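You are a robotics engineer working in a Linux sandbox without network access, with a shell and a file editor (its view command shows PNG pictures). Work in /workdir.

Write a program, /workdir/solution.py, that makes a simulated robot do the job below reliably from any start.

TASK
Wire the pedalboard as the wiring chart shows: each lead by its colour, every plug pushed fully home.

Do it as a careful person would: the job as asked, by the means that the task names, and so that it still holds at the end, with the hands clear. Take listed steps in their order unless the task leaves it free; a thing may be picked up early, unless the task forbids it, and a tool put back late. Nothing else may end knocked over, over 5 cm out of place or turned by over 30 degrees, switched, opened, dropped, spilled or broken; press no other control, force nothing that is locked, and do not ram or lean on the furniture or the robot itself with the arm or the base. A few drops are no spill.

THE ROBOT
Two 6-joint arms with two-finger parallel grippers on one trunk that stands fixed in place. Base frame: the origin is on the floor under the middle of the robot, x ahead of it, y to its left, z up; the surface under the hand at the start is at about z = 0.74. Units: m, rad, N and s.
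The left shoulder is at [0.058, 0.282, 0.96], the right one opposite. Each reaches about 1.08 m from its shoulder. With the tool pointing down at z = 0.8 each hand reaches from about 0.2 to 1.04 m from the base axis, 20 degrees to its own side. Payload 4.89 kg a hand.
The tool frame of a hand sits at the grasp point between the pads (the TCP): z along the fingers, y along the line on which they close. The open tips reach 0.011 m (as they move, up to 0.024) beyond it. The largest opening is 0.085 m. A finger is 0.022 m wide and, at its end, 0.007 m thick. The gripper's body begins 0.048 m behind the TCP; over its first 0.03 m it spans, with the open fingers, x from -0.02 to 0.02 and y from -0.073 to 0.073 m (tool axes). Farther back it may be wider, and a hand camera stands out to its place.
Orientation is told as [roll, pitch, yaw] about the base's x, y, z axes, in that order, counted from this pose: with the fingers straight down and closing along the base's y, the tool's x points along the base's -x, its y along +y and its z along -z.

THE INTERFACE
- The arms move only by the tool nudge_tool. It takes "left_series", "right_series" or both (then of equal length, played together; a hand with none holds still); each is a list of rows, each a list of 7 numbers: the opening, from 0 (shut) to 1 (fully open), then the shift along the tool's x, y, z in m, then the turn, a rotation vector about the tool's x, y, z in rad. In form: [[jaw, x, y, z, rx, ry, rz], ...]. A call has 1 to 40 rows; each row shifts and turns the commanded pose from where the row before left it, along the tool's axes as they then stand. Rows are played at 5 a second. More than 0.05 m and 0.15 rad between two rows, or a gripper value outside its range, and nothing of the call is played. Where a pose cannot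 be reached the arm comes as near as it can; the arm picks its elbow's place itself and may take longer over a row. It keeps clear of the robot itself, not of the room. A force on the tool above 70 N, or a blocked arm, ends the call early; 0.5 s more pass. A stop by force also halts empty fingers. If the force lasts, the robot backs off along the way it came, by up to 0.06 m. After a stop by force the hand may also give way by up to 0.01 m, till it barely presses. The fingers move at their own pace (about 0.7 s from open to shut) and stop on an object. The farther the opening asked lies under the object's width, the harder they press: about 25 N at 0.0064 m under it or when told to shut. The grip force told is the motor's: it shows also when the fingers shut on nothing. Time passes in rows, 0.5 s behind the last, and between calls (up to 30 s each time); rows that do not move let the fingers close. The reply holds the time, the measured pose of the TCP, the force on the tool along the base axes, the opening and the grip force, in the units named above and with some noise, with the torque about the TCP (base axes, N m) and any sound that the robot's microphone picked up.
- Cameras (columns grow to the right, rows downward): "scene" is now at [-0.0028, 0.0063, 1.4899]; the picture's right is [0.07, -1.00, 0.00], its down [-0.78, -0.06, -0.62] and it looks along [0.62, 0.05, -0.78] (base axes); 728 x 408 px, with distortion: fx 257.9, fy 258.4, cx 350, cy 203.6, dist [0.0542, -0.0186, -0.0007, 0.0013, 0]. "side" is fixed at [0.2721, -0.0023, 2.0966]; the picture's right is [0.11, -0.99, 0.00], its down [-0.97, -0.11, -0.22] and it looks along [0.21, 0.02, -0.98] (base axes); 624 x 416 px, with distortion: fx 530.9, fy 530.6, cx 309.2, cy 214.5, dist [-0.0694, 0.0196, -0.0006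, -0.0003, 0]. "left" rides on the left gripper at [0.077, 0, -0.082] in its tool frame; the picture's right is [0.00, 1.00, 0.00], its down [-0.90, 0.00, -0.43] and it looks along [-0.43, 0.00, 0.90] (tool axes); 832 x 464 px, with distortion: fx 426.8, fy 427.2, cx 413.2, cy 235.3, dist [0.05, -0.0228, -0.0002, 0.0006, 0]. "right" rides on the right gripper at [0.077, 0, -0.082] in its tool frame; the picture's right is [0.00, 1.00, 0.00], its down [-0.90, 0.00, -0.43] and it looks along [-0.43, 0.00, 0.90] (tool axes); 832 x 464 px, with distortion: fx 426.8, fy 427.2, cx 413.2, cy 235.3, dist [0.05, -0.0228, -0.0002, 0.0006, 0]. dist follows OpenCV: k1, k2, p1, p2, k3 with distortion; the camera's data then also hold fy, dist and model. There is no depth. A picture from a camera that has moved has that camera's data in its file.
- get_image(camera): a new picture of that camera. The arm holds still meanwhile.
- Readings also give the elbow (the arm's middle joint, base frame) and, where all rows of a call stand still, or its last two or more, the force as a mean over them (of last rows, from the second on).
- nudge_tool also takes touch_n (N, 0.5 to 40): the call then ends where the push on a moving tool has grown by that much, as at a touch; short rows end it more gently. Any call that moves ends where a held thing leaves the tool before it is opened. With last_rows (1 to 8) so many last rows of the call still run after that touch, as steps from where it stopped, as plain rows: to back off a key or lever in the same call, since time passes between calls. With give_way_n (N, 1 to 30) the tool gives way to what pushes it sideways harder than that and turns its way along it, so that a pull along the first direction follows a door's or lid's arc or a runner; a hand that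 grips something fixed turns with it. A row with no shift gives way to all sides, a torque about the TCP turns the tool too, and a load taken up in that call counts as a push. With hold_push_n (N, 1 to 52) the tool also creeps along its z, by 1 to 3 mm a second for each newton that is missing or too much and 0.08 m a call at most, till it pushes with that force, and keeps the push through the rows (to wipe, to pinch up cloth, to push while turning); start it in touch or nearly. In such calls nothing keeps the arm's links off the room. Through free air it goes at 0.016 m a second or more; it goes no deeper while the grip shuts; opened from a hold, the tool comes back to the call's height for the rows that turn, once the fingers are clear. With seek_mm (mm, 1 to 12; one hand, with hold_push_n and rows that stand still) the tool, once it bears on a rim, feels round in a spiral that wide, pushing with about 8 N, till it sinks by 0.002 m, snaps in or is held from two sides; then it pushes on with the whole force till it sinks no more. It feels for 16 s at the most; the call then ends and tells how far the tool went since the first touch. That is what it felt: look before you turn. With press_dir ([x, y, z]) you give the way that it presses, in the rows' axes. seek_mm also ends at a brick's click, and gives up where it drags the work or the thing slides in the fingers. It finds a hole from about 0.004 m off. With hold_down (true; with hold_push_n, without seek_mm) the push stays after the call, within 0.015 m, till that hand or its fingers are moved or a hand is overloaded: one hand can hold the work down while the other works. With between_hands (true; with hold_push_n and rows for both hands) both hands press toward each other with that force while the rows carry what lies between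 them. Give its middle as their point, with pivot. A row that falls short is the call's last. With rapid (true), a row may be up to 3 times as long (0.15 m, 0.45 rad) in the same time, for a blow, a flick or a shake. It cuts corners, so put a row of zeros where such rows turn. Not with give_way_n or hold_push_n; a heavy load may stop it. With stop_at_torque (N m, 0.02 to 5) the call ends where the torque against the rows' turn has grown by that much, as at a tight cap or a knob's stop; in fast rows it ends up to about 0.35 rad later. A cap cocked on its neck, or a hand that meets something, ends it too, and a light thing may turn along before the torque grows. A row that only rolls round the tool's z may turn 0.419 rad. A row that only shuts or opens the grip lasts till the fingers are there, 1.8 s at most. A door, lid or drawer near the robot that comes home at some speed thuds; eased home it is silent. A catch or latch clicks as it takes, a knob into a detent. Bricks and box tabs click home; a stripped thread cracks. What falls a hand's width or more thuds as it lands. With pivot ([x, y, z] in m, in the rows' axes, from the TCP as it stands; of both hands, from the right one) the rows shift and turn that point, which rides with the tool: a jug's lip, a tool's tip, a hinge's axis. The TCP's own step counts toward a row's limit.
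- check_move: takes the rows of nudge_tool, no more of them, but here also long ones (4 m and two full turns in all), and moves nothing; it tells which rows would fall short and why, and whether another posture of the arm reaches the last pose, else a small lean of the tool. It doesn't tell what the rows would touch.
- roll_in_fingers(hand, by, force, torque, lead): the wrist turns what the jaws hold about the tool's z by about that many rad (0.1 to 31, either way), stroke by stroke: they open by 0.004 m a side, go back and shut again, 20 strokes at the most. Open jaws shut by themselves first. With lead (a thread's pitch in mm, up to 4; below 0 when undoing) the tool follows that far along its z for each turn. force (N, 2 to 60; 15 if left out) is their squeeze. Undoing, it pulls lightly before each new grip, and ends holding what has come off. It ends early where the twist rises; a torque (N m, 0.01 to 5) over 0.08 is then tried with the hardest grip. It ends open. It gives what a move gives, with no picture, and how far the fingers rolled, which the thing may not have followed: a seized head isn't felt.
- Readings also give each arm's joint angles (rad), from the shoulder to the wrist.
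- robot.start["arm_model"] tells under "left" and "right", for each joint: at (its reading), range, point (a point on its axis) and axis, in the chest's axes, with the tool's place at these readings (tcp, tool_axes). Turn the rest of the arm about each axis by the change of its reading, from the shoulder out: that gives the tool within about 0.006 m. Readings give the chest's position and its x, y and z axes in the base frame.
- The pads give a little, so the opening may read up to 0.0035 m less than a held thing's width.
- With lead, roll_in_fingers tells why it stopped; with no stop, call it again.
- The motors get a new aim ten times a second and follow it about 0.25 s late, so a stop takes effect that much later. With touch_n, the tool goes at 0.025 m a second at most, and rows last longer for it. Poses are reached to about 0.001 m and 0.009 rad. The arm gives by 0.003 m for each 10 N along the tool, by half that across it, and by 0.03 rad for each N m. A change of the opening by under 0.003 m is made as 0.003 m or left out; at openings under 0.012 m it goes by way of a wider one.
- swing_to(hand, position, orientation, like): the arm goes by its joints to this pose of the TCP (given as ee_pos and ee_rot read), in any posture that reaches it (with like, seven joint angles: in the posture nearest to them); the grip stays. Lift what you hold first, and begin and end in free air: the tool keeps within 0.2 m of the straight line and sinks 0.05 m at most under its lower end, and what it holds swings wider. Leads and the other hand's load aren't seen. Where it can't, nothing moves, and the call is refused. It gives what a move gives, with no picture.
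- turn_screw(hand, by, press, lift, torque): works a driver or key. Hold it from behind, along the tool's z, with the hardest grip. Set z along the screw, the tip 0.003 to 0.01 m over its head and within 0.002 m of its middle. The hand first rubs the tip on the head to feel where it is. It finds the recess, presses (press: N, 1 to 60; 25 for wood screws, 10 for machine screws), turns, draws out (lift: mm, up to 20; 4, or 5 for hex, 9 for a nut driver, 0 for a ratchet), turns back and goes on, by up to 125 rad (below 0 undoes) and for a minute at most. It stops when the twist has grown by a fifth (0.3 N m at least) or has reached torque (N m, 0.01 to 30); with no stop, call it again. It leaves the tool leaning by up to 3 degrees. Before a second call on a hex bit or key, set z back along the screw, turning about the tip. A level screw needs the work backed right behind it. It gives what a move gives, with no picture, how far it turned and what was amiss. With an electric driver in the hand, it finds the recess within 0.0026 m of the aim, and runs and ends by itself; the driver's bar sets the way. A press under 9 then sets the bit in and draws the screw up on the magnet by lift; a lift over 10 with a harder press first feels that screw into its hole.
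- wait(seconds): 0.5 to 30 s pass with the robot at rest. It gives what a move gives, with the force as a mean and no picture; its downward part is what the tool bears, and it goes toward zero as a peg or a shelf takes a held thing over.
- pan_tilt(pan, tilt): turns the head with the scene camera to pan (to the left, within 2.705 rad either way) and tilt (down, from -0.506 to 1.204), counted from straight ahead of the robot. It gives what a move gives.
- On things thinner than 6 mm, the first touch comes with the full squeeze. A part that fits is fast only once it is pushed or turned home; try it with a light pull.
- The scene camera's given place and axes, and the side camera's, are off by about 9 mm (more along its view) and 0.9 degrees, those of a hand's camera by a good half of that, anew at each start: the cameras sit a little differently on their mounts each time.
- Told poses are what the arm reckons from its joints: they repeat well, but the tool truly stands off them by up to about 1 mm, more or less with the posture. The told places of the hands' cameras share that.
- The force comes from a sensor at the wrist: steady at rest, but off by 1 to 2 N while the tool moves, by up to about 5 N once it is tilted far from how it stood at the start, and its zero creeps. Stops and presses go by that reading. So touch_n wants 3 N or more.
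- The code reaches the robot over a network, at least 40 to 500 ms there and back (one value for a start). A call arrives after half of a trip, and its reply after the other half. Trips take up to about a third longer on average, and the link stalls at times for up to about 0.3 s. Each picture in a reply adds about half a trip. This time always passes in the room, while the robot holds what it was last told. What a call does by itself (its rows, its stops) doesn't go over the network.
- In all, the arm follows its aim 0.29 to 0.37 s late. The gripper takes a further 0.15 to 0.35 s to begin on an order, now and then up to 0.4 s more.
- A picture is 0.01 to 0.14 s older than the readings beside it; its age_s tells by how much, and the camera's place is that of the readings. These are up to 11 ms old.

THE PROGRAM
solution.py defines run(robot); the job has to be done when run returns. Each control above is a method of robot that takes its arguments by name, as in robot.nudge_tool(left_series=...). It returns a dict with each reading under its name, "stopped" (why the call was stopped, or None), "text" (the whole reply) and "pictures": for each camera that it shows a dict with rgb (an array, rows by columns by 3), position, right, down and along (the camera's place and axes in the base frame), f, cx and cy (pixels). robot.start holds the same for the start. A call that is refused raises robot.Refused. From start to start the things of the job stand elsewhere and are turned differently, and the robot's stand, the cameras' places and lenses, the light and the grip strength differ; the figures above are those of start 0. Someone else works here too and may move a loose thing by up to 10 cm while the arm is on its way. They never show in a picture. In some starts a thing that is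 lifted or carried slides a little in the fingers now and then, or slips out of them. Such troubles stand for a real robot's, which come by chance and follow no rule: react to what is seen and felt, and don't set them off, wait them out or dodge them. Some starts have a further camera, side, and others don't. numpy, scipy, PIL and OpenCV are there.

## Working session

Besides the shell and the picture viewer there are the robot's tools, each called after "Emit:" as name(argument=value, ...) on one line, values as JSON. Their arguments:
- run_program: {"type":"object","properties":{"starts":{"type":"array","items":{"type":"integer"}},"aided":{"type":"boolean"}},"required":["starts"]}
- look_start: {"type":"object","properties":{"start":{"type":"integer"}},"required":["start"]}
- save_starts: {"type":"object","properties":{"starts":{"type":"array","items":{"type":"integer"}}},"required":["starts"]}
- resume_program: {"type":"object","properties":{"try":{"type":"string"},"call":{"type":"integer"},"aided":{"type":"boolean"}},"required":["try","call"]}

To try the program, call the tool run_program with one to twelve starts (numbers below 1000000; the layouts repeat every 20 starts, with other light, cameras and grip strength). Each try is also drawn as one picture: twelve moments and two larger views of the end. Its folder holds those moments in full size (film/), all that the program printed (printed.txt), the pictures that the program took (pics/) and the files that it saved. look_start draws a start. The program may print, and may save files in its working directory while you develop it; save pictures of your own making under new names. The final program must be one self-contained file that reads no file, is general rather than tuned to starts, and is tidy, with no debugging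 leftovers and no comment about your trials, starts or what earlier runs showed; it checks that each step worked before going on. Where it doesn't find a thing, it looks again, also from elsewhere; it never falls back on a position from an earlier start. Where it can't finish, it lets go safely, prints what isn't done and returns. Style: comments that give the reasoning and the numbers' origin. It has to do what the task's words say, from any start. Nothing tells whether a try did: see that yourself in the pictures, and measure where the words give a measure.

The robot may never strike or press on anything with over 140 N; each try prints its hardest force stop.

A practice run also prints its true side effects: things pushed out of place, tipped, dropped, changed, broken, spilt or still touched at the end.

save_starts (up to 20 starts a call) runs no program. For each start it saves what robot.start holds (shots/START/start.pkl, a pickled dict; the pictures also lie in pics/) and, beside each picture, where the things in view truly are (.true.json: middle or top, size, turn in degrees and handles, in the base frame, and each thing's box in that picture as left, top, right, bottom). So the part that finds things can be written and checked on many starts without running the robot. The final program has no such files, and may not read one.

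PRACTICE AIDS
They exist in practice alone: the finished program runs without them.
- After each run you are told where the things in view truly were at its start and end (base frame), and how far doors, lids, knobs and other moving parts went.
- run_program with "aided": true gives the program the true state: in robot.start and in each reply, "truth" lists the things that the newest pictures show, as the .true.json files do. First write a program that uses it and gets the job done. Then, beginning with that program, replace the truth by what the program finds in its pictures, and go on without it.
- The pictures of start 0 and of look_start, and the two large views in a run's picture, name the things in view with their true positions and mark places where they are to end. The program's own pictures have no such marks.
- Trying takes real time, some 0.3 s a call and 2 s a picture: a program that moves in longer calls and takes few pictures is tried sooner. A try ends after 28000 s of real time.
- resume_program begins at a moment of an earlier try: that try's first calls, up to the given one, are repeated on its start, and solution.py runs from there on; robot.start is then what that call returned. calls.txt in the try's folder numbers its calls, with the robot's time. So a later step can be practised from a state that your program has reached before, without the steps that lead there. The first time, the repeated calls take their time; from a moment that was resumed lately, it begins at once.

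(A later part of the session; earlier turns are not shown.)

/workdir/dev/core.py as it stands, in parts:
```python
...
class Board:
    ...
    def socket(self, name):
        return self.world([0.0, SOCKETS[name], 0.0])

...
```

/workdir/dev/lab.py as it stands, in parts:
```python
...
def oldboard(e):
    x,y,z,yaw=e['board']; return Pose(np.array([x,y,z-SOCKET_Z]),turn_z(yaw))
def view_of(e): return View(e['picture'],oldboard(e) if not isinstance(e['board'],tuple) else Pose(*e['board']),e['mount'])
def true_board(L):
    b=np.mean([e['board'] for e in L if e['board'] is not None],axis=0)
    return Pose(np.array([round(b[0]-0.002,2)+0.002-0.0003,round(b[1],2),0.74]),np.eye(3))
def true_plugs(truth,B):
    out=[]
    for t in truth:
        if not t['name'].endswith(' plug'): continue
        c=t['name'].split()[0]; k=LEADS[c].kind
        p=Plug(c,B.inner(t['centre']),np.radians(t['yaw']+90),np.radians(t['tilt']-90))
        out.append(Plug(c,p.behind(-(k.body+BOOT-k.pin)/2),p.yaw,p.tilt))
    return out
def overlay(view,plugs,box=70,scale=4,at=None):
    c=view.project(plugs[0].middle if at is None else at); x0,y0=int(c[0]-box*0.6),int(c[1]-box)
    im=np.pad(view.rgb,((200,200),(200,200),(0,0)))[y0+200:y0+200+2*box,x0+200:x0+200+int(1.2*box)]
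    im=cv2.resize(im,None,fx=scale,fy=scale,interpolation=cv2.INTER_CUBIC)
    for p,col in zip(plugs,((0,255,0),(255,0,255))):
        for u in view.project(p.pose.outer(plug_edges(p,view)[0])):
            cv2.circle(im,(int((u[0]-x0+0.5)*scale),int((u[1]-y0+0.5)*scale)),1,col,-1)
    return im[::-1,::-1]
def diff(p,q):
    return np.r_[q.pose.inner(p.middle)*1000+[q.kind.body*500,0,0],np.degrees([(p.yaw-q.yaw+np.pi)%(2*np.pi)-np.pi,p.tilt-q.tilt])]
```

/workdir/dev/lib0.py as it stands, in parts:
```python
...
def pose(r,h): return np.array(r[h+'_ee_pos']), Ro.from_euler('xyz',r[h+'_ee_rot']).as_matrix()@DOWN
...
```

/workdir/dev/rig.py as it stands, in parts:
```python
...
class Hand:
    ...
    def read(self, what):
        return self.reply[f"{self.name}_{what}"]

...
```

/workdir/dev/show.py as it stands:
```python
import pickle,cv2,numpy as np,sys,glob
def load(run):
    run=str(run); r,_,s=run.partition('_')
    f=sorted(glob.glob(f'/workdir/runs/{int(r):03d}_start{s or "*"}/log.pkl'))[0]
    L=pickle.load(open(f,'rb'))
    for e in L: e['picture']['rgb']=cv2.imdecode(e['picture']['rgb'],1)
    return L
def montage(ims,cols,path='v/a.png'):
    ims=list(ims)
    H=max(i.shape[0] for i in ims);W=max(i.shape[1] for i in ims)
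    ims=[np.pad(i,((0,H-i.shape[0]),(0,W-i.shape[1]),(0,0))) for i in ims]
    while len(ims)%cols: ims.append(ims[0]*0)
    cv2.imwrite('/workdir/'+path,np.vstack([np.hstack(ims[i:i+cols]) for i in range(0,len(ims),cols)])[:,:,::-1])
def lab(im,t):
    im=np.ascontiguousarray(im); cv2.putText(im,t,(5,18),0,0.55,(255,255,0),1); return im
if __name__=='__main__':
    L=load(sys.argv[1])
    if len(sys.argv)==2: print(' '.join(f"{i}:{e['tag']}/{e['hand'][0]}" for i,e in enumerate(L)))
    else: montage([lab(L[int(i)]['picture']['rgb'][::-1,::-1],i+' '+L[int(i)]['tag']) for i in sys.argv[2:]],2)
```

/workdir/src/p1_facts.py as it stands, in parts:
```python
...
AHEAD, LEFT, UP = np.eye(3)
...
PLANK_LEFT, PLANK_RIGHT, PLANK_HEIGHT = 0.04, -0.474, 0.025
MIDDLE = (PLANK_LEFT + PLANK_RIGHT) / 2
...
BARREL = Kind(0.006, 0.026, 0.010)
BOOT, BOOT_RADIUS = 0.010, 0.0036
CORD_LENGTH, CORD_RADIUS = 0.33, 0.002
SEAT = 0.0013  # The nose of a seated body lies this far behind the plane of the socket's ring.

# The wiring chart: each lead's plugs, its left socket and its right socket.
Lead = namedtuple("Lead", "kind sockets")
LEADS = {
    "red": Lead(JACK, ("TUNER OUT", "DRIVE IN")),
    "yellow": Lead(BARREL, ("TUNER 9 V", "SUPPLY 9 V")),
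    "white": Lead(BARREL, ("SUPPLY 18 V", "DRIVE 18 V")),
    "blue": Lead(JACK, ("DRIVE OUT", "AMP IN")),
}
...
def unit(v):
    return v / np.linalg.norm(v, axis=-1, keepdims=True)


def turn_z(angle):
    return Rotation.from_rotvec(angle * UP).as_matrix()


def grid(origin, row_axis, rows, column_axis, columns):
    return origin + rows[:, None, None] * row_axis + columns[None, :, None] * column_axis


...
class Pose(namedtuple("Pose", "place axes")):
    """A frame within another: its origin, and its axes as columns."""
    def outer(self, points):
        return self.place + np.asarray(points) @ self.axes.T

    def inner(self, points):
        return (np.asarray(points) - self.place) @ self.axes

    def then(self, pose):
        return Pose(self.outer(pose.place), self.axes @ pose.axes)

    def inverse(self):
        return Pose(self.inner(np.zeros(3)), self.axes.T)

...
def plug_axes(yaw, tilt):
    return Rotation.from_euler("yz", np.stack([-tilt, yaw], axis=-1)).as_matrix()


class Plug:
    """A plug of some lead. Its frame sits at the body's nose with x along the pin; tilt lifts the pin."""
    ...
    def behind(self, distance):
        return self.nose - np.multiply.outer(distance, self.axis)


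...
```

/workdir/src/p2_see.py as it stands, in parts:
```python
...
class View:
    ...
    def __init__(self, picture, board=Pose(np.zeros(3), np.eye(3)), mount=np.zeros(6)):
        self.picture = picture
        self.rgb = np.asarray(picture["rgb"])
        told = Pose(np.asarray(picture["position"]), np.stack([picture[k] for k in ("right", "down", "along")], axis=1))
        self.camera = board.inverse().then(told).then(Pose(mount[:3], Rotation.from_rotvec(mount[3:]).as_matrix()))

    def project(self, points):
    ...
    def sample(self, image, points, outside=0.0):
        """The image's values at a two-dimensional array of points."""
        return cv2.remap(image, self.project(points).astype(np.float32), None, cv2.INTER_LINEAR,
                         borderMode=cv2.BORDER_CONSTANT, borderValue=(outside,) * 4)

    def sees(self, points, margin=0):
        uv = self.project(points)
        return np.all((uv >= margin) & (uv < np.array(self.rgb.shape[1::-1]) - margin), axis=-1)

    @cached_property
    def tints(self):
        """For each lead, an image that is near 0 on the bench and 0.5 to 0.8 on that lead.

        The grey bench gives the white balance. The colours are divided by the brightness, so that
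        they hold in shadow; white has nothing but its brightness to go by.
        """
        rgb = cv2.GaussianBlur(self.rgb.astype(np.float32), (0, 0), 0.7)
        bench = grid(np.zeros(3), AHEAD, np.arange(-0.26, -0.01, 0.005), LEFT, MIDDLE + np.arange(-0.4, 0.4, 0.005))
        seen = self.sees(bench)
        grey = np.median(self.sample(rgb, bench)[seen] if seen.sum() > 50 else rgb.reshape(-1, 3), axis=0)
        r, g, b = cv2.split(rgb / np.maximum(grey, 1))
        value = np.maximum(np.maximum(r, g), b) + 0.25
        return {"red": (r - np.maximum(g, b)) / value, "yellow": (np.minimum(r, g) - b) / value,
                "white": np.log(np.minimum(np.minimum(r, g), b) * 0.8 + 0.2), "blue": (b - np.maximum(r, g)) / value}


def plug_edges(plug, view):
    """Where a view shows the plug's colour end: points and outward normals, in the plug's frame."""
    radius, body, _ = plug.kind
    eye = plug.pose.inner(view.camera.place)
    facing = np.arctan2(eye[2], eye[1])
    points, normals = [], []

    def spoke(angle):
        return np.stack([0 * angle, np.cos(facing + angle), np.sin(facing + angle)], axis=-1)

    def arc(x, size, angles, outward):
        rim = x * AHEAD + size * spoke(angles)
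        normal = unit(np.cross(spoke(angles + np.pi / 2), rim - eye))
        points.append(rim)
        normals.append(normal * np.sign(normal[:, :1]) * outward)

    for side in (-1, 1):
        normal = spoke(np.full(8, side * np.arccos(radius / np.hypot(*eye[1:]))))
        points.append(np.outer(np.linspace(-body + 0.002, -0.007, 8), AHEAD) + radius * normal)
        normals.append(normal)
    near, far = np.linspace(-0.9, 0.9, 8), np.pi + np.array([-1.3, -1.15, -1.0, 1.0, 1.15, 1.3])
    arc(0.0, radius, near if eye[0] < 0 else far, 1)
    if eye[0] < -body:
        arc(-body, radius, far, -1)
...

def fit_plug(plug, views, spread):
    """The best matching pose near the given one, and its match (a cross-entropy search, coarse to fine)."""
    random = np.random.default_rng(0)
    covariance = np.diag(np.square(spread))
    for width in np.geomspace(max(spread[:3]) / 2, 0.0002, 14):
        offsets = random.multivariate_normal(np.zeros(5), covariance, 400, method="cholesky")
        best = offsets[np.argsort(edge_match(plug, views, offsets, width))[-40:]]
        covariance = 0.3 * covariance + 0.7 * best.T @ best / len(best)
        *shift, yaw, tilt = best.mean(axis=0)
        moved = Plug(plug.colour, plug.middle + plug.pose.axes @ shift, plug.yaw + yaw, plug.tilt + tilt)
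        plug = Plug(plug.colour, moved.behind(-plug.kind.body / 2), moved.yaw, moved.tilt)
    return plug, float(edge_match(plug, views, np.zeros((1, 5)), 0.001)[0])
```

View /workdir/v/a.png

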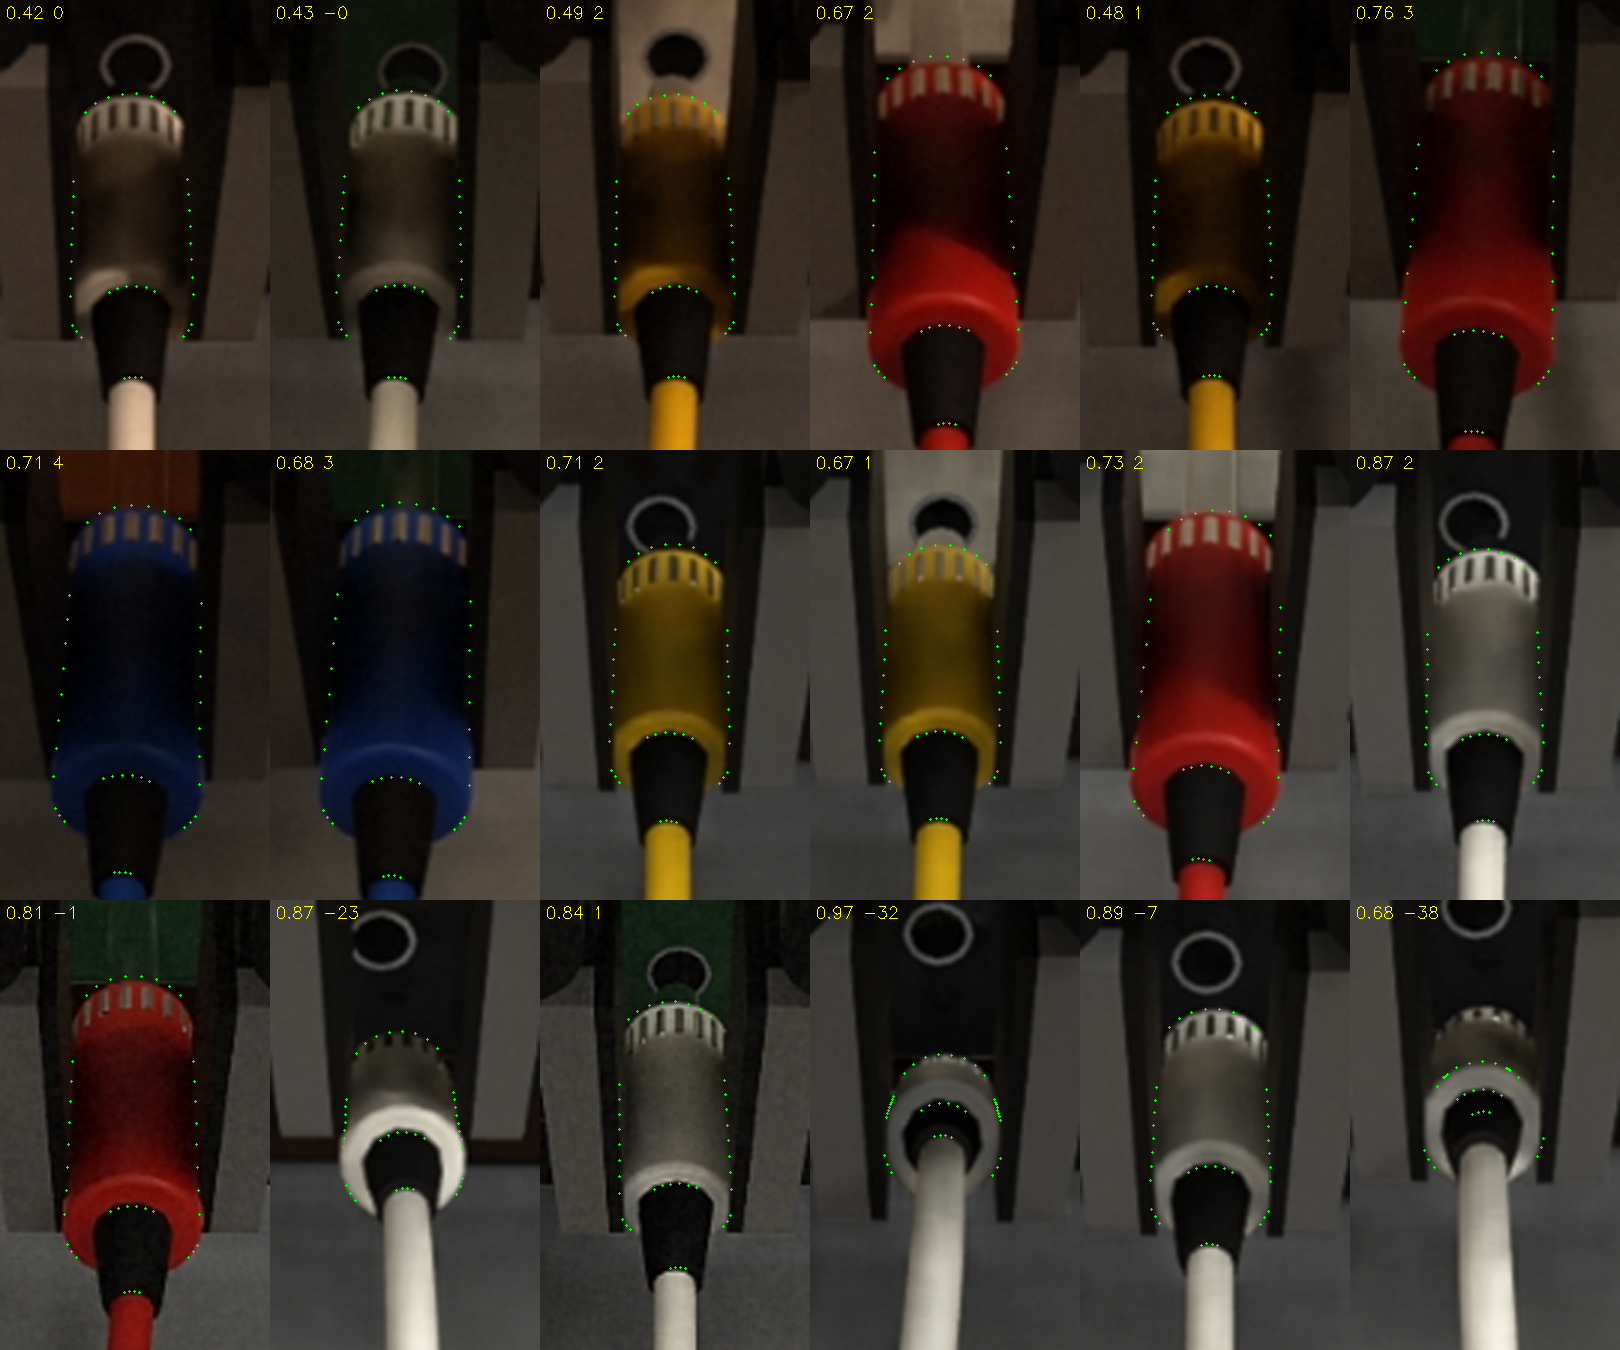

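```bash
cd /workdir; cat > dev/t3.py <<'E'
exec(open('/workdir/dev/lab.py').read())
import pickle,os
if not os.path.exists('v/held.pkl'):
    S=[]
    for s in (0,4,8,13,16,18):
        L=load(f'6_{s}'); B=true_board(L)
        for e in L:
            if not e['tag'].startswith(('pre','shut')) or e['width']<0.009: continue
            c=e['tag'].split()[1]
            tcp=B.inner(e['tool'][0])
            q=min((p for p in true_plugs(e['truth'],B) if p.colour==c),key=lambda p:np.linalg.norm(p.middle-tcp))
            if np.linalg.norm(q.middle-tcp)>0.04 or abs(q.tilt)>0.1: continue
            S.append((s,e,c,q.nose,q.yaw,q.tilt))
    pickle.dump(S,open('v/held.pkl','wb'))
S=pickle.load(open('v/held.pkl','rb'))
print(len(S))
# profile along the top line and across, at the true pose
import itertools
rows=[]
for kind in (JACK,BARREL):
  for s,e,c,n,y,t in S:
    if LEADS[c].kind!=kind or s not in (16,18) or not e['tag'].startswith('pre'): continue
    v=view_of(e); q=Plug(c,n,y,t)
    p,m=fit_plug(q,[v],(0.002,0.001,0.002,0.02,0.06))
    rows.append(lab(overlay(v,[q],box=72,scale=6),c)); 
    if len(rows) in (2,4): break
montage(rows,4)
E
python3 dev/t3.py
```

```text
74
```

View /workdir/v/a.png

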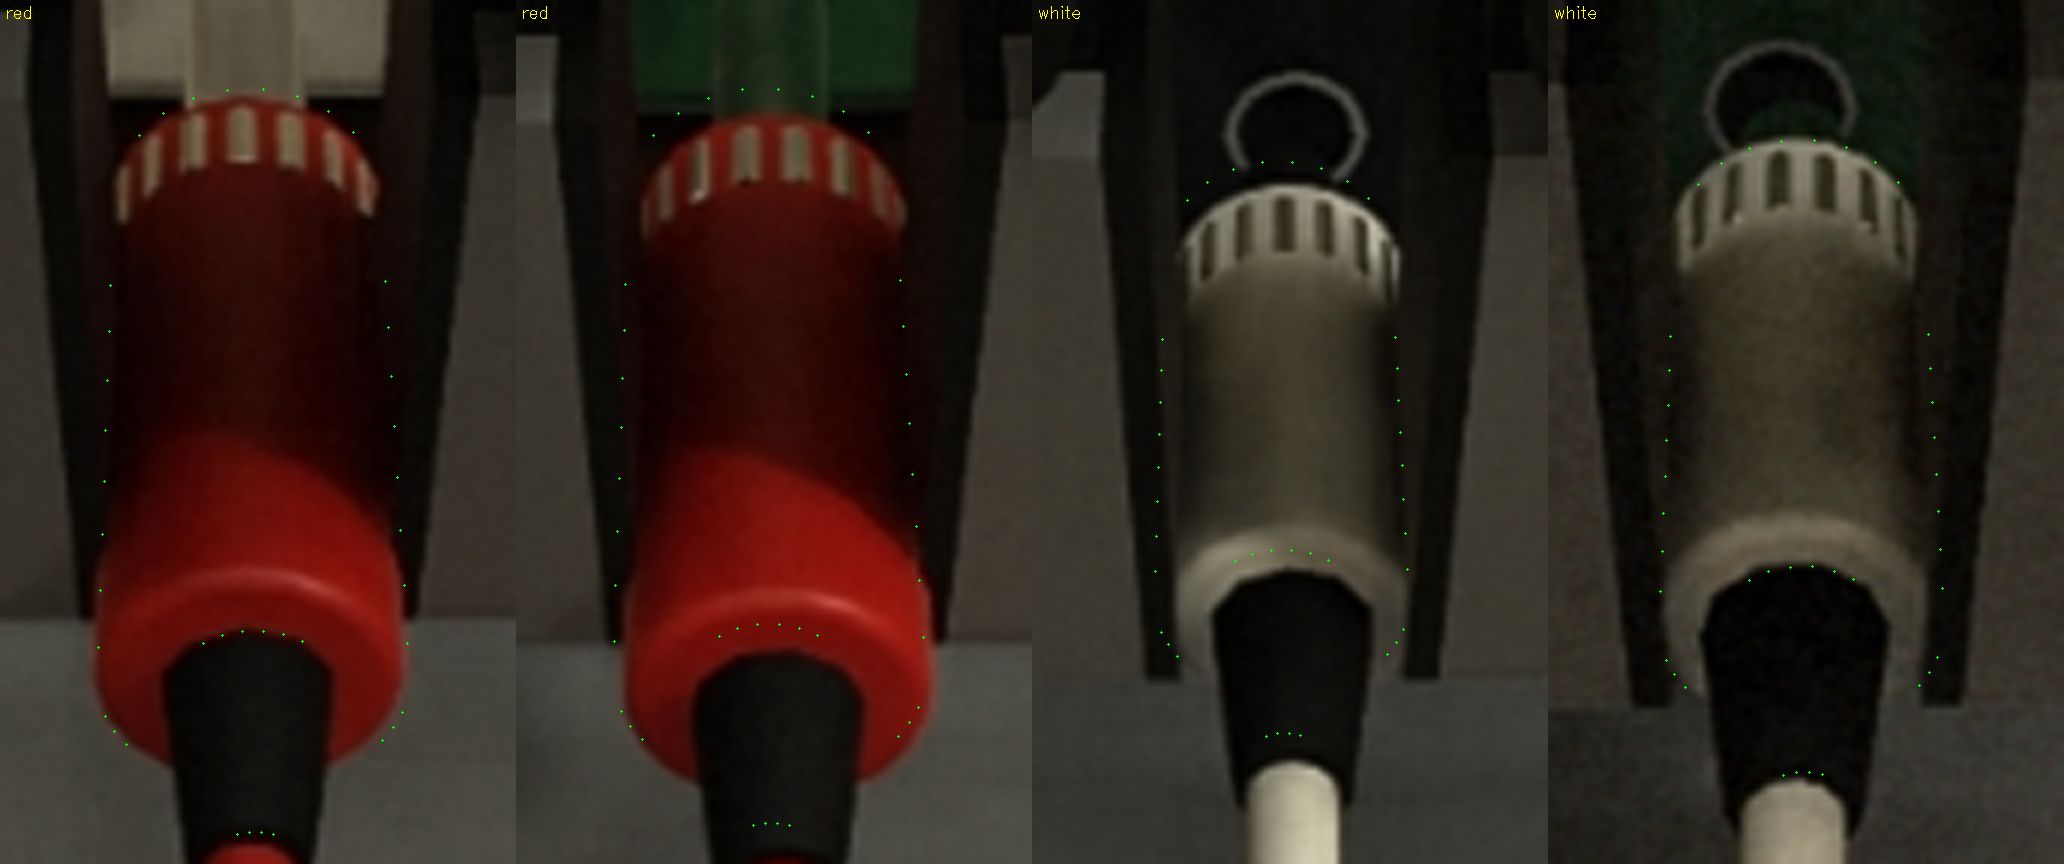

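```bash
cd /workdir; python3 - <<'E'
s=open('src/p2_see.py').read()
a=s.index('    @cached_property\n    def tints'); b=s.index('def fit_plug')
s=s[:a]+'''    @cached_property
    def balanced(self):
        """The picture divided by the colour of the grey bench, which takes out brightness and cast."""
        rgb = cv2.GaussianBlur(self.rgb.astype(np.float32), (0, 0), 0.7)
        bench = grid(np.zeros(3), AHEAD, np.arange(-0.26, -0.01, 0.005), LEFT, MIDDLE + np.arange(-0.4, 0.4, 0.005))
        seen = self.sees(bench)
        return rgb / np.median(self.sample(rgb, bench)[seen] if seen.sum() > 50 else rgb.reshape(-1, 3), axis=0)

    def tint(self, colour):
        """How much of a lead's colour each pixel holds. It is linear, so a blurred edge stays in its place."""
        return self.balanced @ np.float32(LEADS[colour].tint)


def plug_edges(plug, view):
    """Where a view shows the plug's colour end: points and outward normals, in the plug's frame."""
    radius, body, _ = plug.kind
    eye = plug.pose.inner(view.camera.place)
    facing = np.arctan2(eye[2], eye[1])
    points, normals = [], []

    def spoke(angle):
        return np.stack([0 * angle, np.cos(facing + angle), np.sin(facing + angle)], axis=-1)

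    def arc(x, size, angles, outward, rounding=0.0):
        rim = (x - outward * rounding) * AHEAD + (size - rounding) * spoke(angles)
        normal = unit(np.cross(spoke(angles + np.pi / 2), rim - eye))
        normals.append(normal * np.sign(normal[:, :1]) * outward)
        points.append(rim + rounding * normals[-1])

    for side in (-1, 1):
        normals.append(spoke(np.full(8, side * np.arccos(min(1.0, radius / np.hypot(*eye[1:]))))))
        points.append(np.outer(np.linspace(-body + 0.002, -0.002, 8), AHEAD) + radius * normals[-1])
    near, far = np.linspace(-1.2, 1.2, 10), np.pi + np.array([-1.4, -1.25, -1.1, 1.1, 1.25, 1.4])
    arc(0.0, radius, near if eye[0] < 0 else far, 1, ROUNDING)
    if eye[0] < -body:
        arc(-body, radius, far, -1, ROUNDING)
        arc(-body, BOOT_RADIUS, near, -1)
    else:
        arc(-body, radius, near, -1, ROUNDING)
    arc(-body - BOOT, CORD_RADIUS, near[2:-2], 1)
    GROUPS[:] = np.concatenate([[i] * len(p) for i, p in enumerate(points)])
    return np.vstack(points), np.vstack(normals)

GROUPS = []

def edge_match(plug, views, offsets, width):
    """How well the plug's outline, moved by each row of offsets, lies on colour edges: 0 to about 1.

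    An offset is a shift of the body's middle along the plug's axes, a yaw and a tilt.
    """
    axes = plug_axes(plug.yaw + offsets[:, 3], plug.tilt + offsets[:, 4])
    noses = plug.middle + offsets[:, :3] @ plug.pose.axes.T + axes[:, :, 0] * plug.kind.body / 2
    matches = []
    for view in views:
        points, normals = plug_edges(plug, view)
        pixel = np.linalg.norm(plug.middle - view.camera.place) / view.picture["f"]
        step = max(width, pixel) * normals
        image = view.tint(plug.colour)
        if width > 1.5 * pixel:
            image = cv2.GaussianBlur(image, (0, 0), 0.6 * width / pixel)
        inside, outside = (view.sample(image, noses[:, None] + p @ axes.transpose(0, 2, 1))
                           for p in (points - step, points + step))
        matches.append(np.tanh((inside - outside) / 0.5).mean(axis=1))
    return np.mean(matches, axis=0)


'''+s[b:]
open('src/p2_see.py','w').write(s)
s=open('src/p1_facts.py').read()
s=s.replace('''Lead = namedtuple("Lead", "kind sockets")''','''Lead = namedtuple("Lead", "kind sockets tint")''')
s=s.replace('"DRIVE IN")),','"DRIVE IN"), (1.0, -1.0, 0.0)),').replace('"SUPPLY 9 V")),','"SUPPLY 9 V"), (0.5, 0.5, -1.0)),').replace('"DRIVE 18 V")),','"DRIVE 18 V"), (0.3, 0.3, 0.4)),').replace('"AMP IN")),','"AMP IN"), (-0.6, -0.4, 1.0)),')
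s=s.replace("# The wiring chart: each lead's plugs, its left socket and its right socket.","# The wiring chart: each lead's plugs, its left and its right socket, and the weights on red, green and\n# blue that bring out its colour.")
s=s.replace("CORD_LENGTH, CORD","ROUNDING = 0.001  # Of the body's two rims.\nCORD_LENGTH, CORD")
open('src/p1_facts.py','w').write(s)
E
cat > dev/t4.py <<'E'
exec(open('/workdir/dev/lab.py').read())
import pickle,os
if not os.path.exists('v/lying.pkl'):
    S=[]
    for s in (0,4,8,13,16,18):
        L=load(f'6_{s}'); B=true_board(L)
        for i,e in enumerate(L):
            if not e['tag'].startswith('above') or not L[i+1]['tag'].startswith('hover') or not L[i+2]['tag'].startswith('strad'): continue
            if s in (4,8) and i>30: continue
            c=e['tag'].split()[1]
            tcp=B.inner(L[i+2]['tool'][0])
            q=min((p for p in true_plugs(e['truth'],B) if p.colour==c),key=lambda p:np.linalg.norm(p.middle-tcp))
            S.append((s,L[i:i+3],c,q.nose,q.yaw,q.tilt))
    pickle.dump(S,open('v/lying.pkl','wb'))
S=pickle.load(open('v/lying.pkl','rb'))
def offs(p,v):
    pts,n=plug_edges(p,v); g=np.array(GROUPS); d=np.linspace(-0.0012,0.0012,49)
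    pix=np.linalg.norm(p.middle-v.camera.place)/427
    im=v.tint(p.colour)
    f=lambda o: v.sample(im,p.pose.outer(pts[None]+(d[:,None,None]+o)*n[None]))
    prof=f(-pix)-f(pix)
    return [d[prof[:,g==k].mean(1).argmax()]*1000 for k in range(g.max()+1)]
R={};D={}
for s,es,c,n,y,t in S:
    vs=[view_of(e) for e in es]; q=Plug(c,n,y,t)
    p,m=fit_plug(q,vs[:2],(0.002,0.002,0.002,0.05,0.06))
    D.setdefault(c,[]).append(np.r_[diff(p,q),m*10])
    for k,v in enumerate(vs):
        o=offs(p,v); R.setdefault((c,k,len(o)),[]).append(o)
np.set_printoptions(precision=2)
for k in sorted(R): print(k,len(R[k]),np.median(R[k],axis=0))
for c in D: print(c,np.median(D[c],axis=0),np.std(D[c],axis=0))
print('held')
D={}
for s,e,c,n,y,t in pickle.load(open('v/held.pkl','rb')):
    q=Plug(c,n,y,t); p,m=fit_plug(q,[view_of(e)],(0.002,0.001,0.002,0.02,0.06))
    D.setdefault((c,e['tag'][:3]),[]).append(np.r_[diff(p,q),m*10])
for c in sorted(D): print(c,np.median(D[c],axis=0),np.std(D[c],axis=0))
E
python3 dev/t4.py
```

```text
('blue', 0, 5) 2 [-0.38 -0.15  0.07  0.1   0.12]
('blue', 0, 6) 4 [-0.2  -0.17  0.02  0.    0.02 -0.05]
('blue', 1, 6) 6 [-0.15 -0.1  -0.05 -0.05 -0.07 -0.12]
('blue', 2, 6) 6 [-0.02 -0.2  -0.3   0.02  0.02 -0.22]
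('red', 0, 5) 1 [ 0.   -0.15  0.1   0.05  0.05]
('red', 0, 6) 7 [-0.1  -0.2   0.05 -0.1   0.1   0.05]
('red', 1, 6) 8 [-0.05 -0.15 -0.05 -0.05 -0.07 -0.15]
('red', 2, 6) 8 [-0.05 -0.15 -0.2   0.02 -0.1  -0.32]
('white', 0, 6) 14 [ 0.02 -0.05 -0.02 -0.05  0.    0.07]
('white', 1, 6) 14 [ 0.05  0.    0.    0.07 -0.05 -0.2 ]
('white', 2, 6) 14 [-0.02 -0.02 -0.05  0.1  -0.05 -0.17]
('yellow', 0, 6) 12 [-0.05 -0.22  0.05 -0.12  0.1   0.  ]
('yellow', 1, 6) 12 [-0.1  -0.1  -0.05  0.   -0.1  -0.2 ]
('yellow', 2, 6) 12 [-0.05 -0.17 -0.15  0.02 -0.05 -0.22]
yellow [-0.38 -0.32  0.42 -0.08  1.17  9.3 ] [0.57 0.6  0.37 0.27 0.32 0.28]
red [-0.68 -0.49  0.41  0.29  1.06  8.75] [0.32 0.49 0.32 0.23 0.2  0.25]
blue [-1.2  -0.04  0.79  0.05  1.13  7.89] [0.53 0.66 0.31 0.22 0.26 0.44]
white [-0.37  0.    0.19  0.16  0.92  9.44] [0.46 0.47 0.37 0.82 0.38 0.2 ]
held
('blue', 'pre') [-0.67  0.14  0.78  0.14  0.97  6.19] [0.38 0.27 0.29 0.31 0.27 0.31]
('blue', 'shu') [-1.61 -0.18  0.98 -0.22  0.63  5.85] [0.58 0.41 0.34 0.45 0.27 0.42]
('red', 'pre') [-0.92  0.09  0.45 -0.04  0.68  7.21] [0.45 0.36 0.31 0.3  0.26 0.44]
('red', 'shu') [-1.6  -0.38  0.9  -0.02  0.42  7.23] [0.47 0.37 0.26 0.38 0.1  0.31]
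('white', 'pre') [ 2.05  0.14 -2.01  0.05  2.56  7.67] [0.9  0.34 0.75 0.7  0.51 0.99]
('white', 'shu') [ 1.79 -0.41 -1.06 -0.27  1.95  7.15] [1.63 0.49 1.25 0.62 0.83 0.92]
('yellow', 'pre') [ 0.74  0.1  -0.71 -0.13  1.88  6.94] [0.88 0.21 0.77 0.26 0.65 0.89]
('yellow', 'shu') [ 1.04 -0.21 -1.08 -0.24  2.21  6.88] [1.33 0.75 0.93 0.46 0.64 0.89]
```

```bash
cd /workdir; cat > dev/t5.py <<'E'
exec(open('/workdir/dev/lab.py').read())
import pickle,os
S=pickle.load(open('v/lying.pkl','rb')); H=pickle.load(open('v/held.pkl','rb'))
np.set_printoptions(precision=2)
SV=[([view_of(e) for e in es[:2]],c,n,y,t) for s,es,c,n,y,t in S]
HV=[([view_of(e)],c,n,y,t) for s,e,c,n,y,t in H]
def ev(V,sp):
    D={}
    for vs,c,n,y,t in V:
        q=Plug(c,n,y,t); p,m=fit_plug(q,vs,sp)
        D.setdefault(c,[]).append(diff(p,q)[[0,2,4]])
    return ' | '.join('%s %s %s'%(c[0],np.median(D[c],axis=0),np.std(D[c],axis=0)) for c in sorted(D))
orig=plug_edges
def nosides(plug,view):
    p,n=orig(plug,view); k=np.r_[0,8,16:len(p)] if plug.kind is BARREL else np.r_[0,1,8,9,16:len(p)]; return p[k],n[k]
for BOOT,BOOT_RADIUS,ROUNDING in ((0.0104,0.0036,0.001),(0.0106,0.0036,0.001),(0.0105,0.0036,0.0015),(0.0105,0.00345,0.001)):
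    print(BOOT,BOOT_RADIUS,ROUNDING)
    plug_edges=orig
    print(' L',ev(SV,(0.002,0.002,0.002,0.05,0.06)))
    print(' H',ev(HV,(0.002,0.001,0.002,0.02,0.06)))
    plug_edges=nosides
    print(' N',ev(HV,(0.002,0.001,0.002,0.02,0.06)))
E
python3 dev/t5.py
```

```text
0.0104 0.0036 0.001
 L b [-1.13  0.74  0.54] [0.54 0.33 0.35] | r [-0.57  0.35  0.64] [0.32 0.37 0.27] | w [-0.24  0.17  0.48] [0.44 0.39 0.42] | y [-0.31  0.35  0.59] [0.58 0.4  0.47]
 H b [-0.55  0.44  0.73] [0.59 0.79 1.79] | r [-1.08  0.49  0.32] [0.52 0.4  0.27] | w [ 2.34 -1.91  2.45] [1.75 1.37 0.9 ] | y [ 1.89 -1.48  2.12] [1.24 0.96 0.75]
 N b [-0.96  0.75  0.54] [0.58 0.3  0.31] | r [-1.17  0.67  0.22] [0.47 0.4  0.31] | w [ 2.21 -1.59  2.17] [1.26 1.18 0.75] | y [ 1.47 -1.42  1.83] [1.54 1.18 0.92]
0.0106 0.0036 0.001
 L b [-1.05  0.64  0.29] [0.54 0.34 0.43] | r [-0.57  0.3   0.38] [0.33 0.36 0.28] | w [-0.13  0.07  0.22] [0.44 0.42 0.48] | y [-0.3   0.28  0.23] [0.59 0.39 0.49]
 H b [-0.37  0.31  0.68] [0.58 0.79 1.8 ] | r [-0.98  0.4   0.2 ] [0.52 0.37 0.25] | w [ 2.55 -1.92  2.44] [1.87 1.47 0.95] | y [ 2.54 -1.94  2.17] [1.49 1.16 0.93]
 N b [-0.59  0.57  0.52] [0.56 0.28 0.29] | r [-1.05  0.59  0.09] [0.48 0.39 0.29] | w [ 2.41 -1.66  2.14] [1.37 1.27 0.78] | y [ 1.73 -1.7   1.83] [1.44 1.12 0.88]
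0.0105 0.0036 0.0015
 L b [-1.06  0.89  1.08] [0.55 0.34 0.39] | r [-0.54  0.49  1.13] [0.33 0.36 0.27] | w [-0.16  0.31  1.1 ] [0.44 0.41 0.53] | y [-0.26  0.49  1.17] [0.59 0.39 0.46]
 H b [-1.49  1.17  0.3 ] [0.57 1.14 2.62] | r [-1.93  1.46 -0.01] [0.58 0.47 0.33] | w [ 1.7  -1.71  2.57] [1.92 1.38 2.24] | y [ 1.87 -1.24  2.52] [1.67 1.27 1.03]
 N b [-1.65  1.32  0.18] [0.57 0.9  2.33] | r [-2.17  1.62 -0.11] [0.47 0.44 0.33] | w [ 1.77 -0.98  2.27] [1.57 1.44 0.91] | y [ 1.33 -0.98  1.97] [1.63 1.25 1.01]
0.0105 0.00345 0.001
 L b [-1.1   0.74  0.27] [0.55 0.34 0.39] | r [-0.57  0.37  0.34] [0.32 0.35 0.26] | w [-0.2   0.17  0.09] [0.44 0.41 0.42] | y [-0.31  0.35  0.25] [0.58 0.39 0.43]
 H b [-0.92  0.69  0.21] [0.56 0.78 1.78] | r [-1.42  0.81 -0.11] [0.54 0.4  0.26] | w [ 2.19 -1.5   1.93] [1.74 1.37 0.91] | y [ 1.57 -1.28  1.61] [1.33 1.04 0.8 ]
 N b [-1.39  0.97  0.04] [0.57 0.35 0.28] | r [-1.61  0.94 -0.22] [0.5  0.41 0.3 ] | w [ 2.05 -1.25  1.6 ] [1.37 1.27 0.84] | y [ 1.21 -1.18  1.37] [1.74 1.36 1.03]
```

```bash
cd /workdir; python3 - <<'E'
s=open('src/p1_facts.py').read()
s=s.replace("BOOT, BOOT_RADIUS = 0.010, 0.0036","BOOT, BOOT_RADIUS = 0.0105, 0.0035").replace("ROUNDING = 0.001 ","ROUNDING = 0.0008 ")
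open('src/p1_facts.py','w').write(s)
s=open('src/p2_see.py').read()
s=s.replace("    GROUPS[:] = np.concatenate([[i] * len(p) for i, p in enumerate(points)])\n","").replace("\nGROUPS = []\n","\n")
s=s.replace('''        self.camera = board''','''        self.hidden = np.zeros(self.rgb.shape[:2], np.uint8)
        self.camera = board''')
s=s.replace('''    @cached_property
    def balanced''','''    def hide(self, corners):
        """Mark what lies behind a convex part of the robot as unseen."""
        cv2.fillConvexPoly(self.hidden, cv2.convexHull(self.project(corners).astype(np.int32)), 1)

    @cached_property
    def balanced''')
s=s.replace('''

def plug_edges''','''
    def lead_pixels(self):
        """Bit i of a pixel is set where it may show lead i; all bits are set where the fingers hide it."""
        r, g, b = cv2.split(self.balanced)
        least, value = np.minimum(np.minimum(r, g), b), np.maximum(np.maximum(r, g), b) + 0.25
        # Divided by the brightness, the coloured leads give 0.5 to 0.7 even in shadow, wood and tiles
        # under 0.3. White is 1.8 times as bright as the bench next to it.
        around = cv2.morphologyEx(least, cv2.MORPH_OPEN, np.ones((35, 35), np.uint8))
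        shows = {"red": r - np.maximum(g, b) > 0.36 * value, "yellow": np.minimum(r, g) - b > 0.33 * value,
                 "white": (least > 1.35 * around) & (least > 0.7 * (value - 0.25)) & (least > 0.85),
                 "blue": b - np.maximum(r, g) > 0.25 * value}
        return sum(cv2.dilate(shows[colour].astype(np.uint8) | self.hidden, np.ones((3, 3), np.uint8)) << i
                   for i, colour in enumerate(LEADS))


def plug_edges''')
s=s.replace('''    for view in views:
        points, normals = plug_edges(plug, view)''','''    for view in views:
        points, normals = plug_edges(plug, view)''')
s=s.replace('''        best = offsets[''','''        if len(views) == 1:  # One picture tells the distance too poorly, so that stays as given.
            ray = unit(plug.middle - views[0].camera.place) @ plug.pose.axes
            offsets[:, :3] -= np.outer(offsets[:, :3] @ ray, ray)
        best = offsets[''')
s=s.replace('covariance, 400, method="cholesky")','covariance, 400)')
s+='''

def find_leads(views):
    """The plugs that the views show, and for each colour the points that its lead takes up.

    Space is carved: a cell belongs to a lead if every view that sees the cell shows that colour there.
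    """
    cell = 0.002
    xs, ys = np.arange(-0.36, 0.16, cell), MIDDLE + np.arange(-0.56, 0.56, cell)
    cells = np.stack([grid(z * UP, AHEAD, xs, LEFT, ys) for z in np.arange(0.002, 0.052, 0.004)])
    bits, witnesses = np.full(cells.shape[:3], 255, np.uint8), np.zeros(cells.shape[:3], np.uint8)
    for view in views:
        pixels = view.lead_pixels() | (1 - view.hidden) << 7
        for layer, points in enumerate(cells):
            shown = cv2.remap(pixels, view.project(points), None, cv2.INTER_NEAREST, borderValue=127)
            bits[layer] &= shown
            witnesses[layer] += shown >> 7
    x, y, z = np.moveaxis(cells, -1, 0)
    on_board = (x > -0.003) & (y < PLANK_LEFT) & (y > PLANK_RIGHT)
    bits[on_board | (witnesses < np.where(z < 0.008, 1, 2))] = 0  # One view will do for what lies flat.

    plugs, cords = [], {}
    disc = cv2.getStructuringElement(cv2.MORPH_ELLIPSE, (5, 5))  # 10 mm: fits in a body, not in a cord.
    for i, colour in enumerate(LEADS):
        taken = bits >> i & 1
        cores = np.stack([cv2.erode(layer, disc) for layer in taken])
        count, blobs = cv2.connectedComponents(cores.max(axis=0))
        found = [plug_around(colour, cells[(blobs == blob) & (cores > 0)].mean(axis=0), views)
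                 for blob in range(1, count) if (blobs == blob).sum() < 400]
        best = []
        for plug, match in sorted(found, key=lambda pair: -pair[1]):
            if match > 0.5 and all(np.linalg.norm(plug.middle - other.middle) > 0.01 for other in best):
                best.append(plug)
        DEBUG.append((colour, [round(m, 2) for _, m in found]))
        plugs += best[:2]
        cords[colour] = cells[taken > 0]
    return plugs, cords

DEBUG = []

def plug_around(colour, middle, views):
    """The plug whose body is roughly at `middle`, whichever way it points, and its match."""
    views = [v for v in views if v.sees(middle, 12) and not v.sample(v.hidden, middle[None, None]).any()]
    if not views:
        return None, 0.0
    guesses = [Plug(colour, middle + turn_z(yaw) @ AHEAD * LEADS[colour].kind.body / 2, yaw)
               for yaw in np.radians(np.arange(0, 180, 15))]
    guess = max(guesses, key=lambda p: edge_match(p, views, np.zeros((1, 5)), 0.004)[0])
    turned = Plug(colour, guess.behind(guess.kind.body), guess.yaw + np.pi)
    return max((fit_plug(p, views, (0.004, 0.002, 0.003, 0.15, 0.05)) for p in (guess, turned)), key=lambda f: f[1])
'''
open('src/p2_see.py','w').write(s)
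E
cat >> dev/lab.py <<'E'
def old_hide(v,e,gap=0.085):
    tool=oldboard(e).inverse().then(Pose(*e['tool']))
    for side in (-1,1):
        v.hide(tool.outer([[x,side*y,z] for x in (-0.016,0.016) for y,z in ((gap/2-0.003,0.016),(gap/2+0.018,0.016),(gap/2+0.034,-0.024),(0.075,-0.05),(gap/2-0.01,-0.05))]))
    return v
def topmap(plugs,cords,truth=()):
    im=np.full((520,1120,3),90,np.uint8)
    px=lambda p:(int((MIDDLE+0.56-p[1])*1000),int((0.16-p[0])*1000))
    for c,col in dict(red=(255,40,40),yellow=(255,220,0),white=(255,255,255),blue=(60,120,255)).items():
        for p in cords[c][np.argsort(cords[c][:,2])]:
            cv2.circle(im,px(p),1,tuple(int(k*(0.55+min(p[2],0.045)*10)) for k in col),-1)
    for p in plugs: cv2.arrowedLine(im,px(p.tail),px(p.behind(-p.kind.pin)),(0,255,0),1)
    cv2.rectangle(im,px((0,PLANK_LEFT)),px((0.13,PLANK_RIGHT)),(0,0,0),1)
    return im
E
cat > dev/t6.py <<'E'
exec(open('/workdir/dev/lab.py').read())
import time
ims=[]
for s,k in ((0,0),(0,4),(13,0),(13,5),(16,2),(18,6),(8,0),(4,0)):
    L=load(f'6_{s}'); B=true_board(L)
    E=[e for e in L if e['tag']=='survey'][4*k:4*k+4]
    V=[old_hide(view_of(e),e) for e in E]
    DEBUG.clear(); t=time.time(); P,C=find_leads(V); t=time.time()-t
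    T=[p for e in E for p in true_plugs(e['truth'],B)]
    D=np.array([diff(p,min((q for q in T if q.colour==p.colour),key=lambda q:np.linalg.norm(q.middle-p.middle))) for p in P])
    print(s,k,len(P),'%.1fs'%t,np.abs(D).max(0),DEBUG)
    ims.append(cv2.resize(topmap(P,C),None,fx=0.8,fy=0.8,interpolation=cv2.INTER_AREA))
montage(ims,2)
E
python3 dev/t6.py
```

```text
0 0 8 3.1s [1.7 0.9 1.  0.5 1.3] [('red', [0.73, 0.72]), ('yellow', [0.81, 0.8]), ('white', [0.46, 0.17, 0.24, 0.93, 0.92]), ('blue', [0.63, 0.65])]
0 4 8 2.8s [1.5 1.1 1.  1.3 1.7] [('red', [0.71, 0.74]), ('yellow', [0.75, 0.73]), ('white', [0.31, 0.33, 0.25, 0.29, 0.93, 0.9]), ('blue', [0.61, 0.65])]
13 0 8 3.3s [2.1 2.1 3.4 1.  1.7] [('red', [0.68, 0.72]), ('yellow', [0.37, 0.44, 0.43, 0.77, 0.79]), ('white', [0.0, 0.19, 0.22, 0.16, 0.9, 0.92, 0.19]), ('blue', [0.67, 0.64])]
13 5 8 2.5s [2.4 1.2 4.1 0.9 1.4] [('red', [0.67, 0.7]), ('yellow', [0.76, 0.74]), ('white', [0.0, 0.3, 0.18, 0.09, 0.23, 0.86, 0.83]), ('blue', [0.67, 0.65])]
16 2 8 3.7s [1.  0.9 2.1 1.4 3.1] [('red', [0.76, 0.71]), ('yellow', [0.35, 0.33, 0.83, 0.8]), ('white', [0.21, 0.42, 0.31, 0.34, 0.35, 0.34, 0.92, 0.31, 0.15, 0.92]), ('blue', [0.67, 0.66])]
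18 6 8 2.8s [0.8 1.6 2.9 0.7 1.2] [('red', [0.73, 0.72]), ('yellow', [0.79, 0.79]), ('white', [0.18, 0.18, 0.18, 0.13, 0.9, 0.91]), ('blue', [0.67, 0.65])]
8 0 8 3.2s [1.2 1.  2.2 0.4 2. ] [('red', [0.7, 0.71]), ('yellow', [0.83, 0.79]), ('white', [0.4, 0.18, 0.3, 0.37, 0.25, 0.9, 0.9, 0.29]), ('blue', [0.66, 0.63])]
4 0 8 3.4s [1.2 1.5 2.6 0.7 2.7] [('red', [0.74, 0.72]), ('yellow', [0.81, 0.8]), ('white', [0.0, 0.27, 0.31, 0.26, 0.91, 0.3, 0.21, 0.91]), ('blue', [0.63, 0.59])]
```

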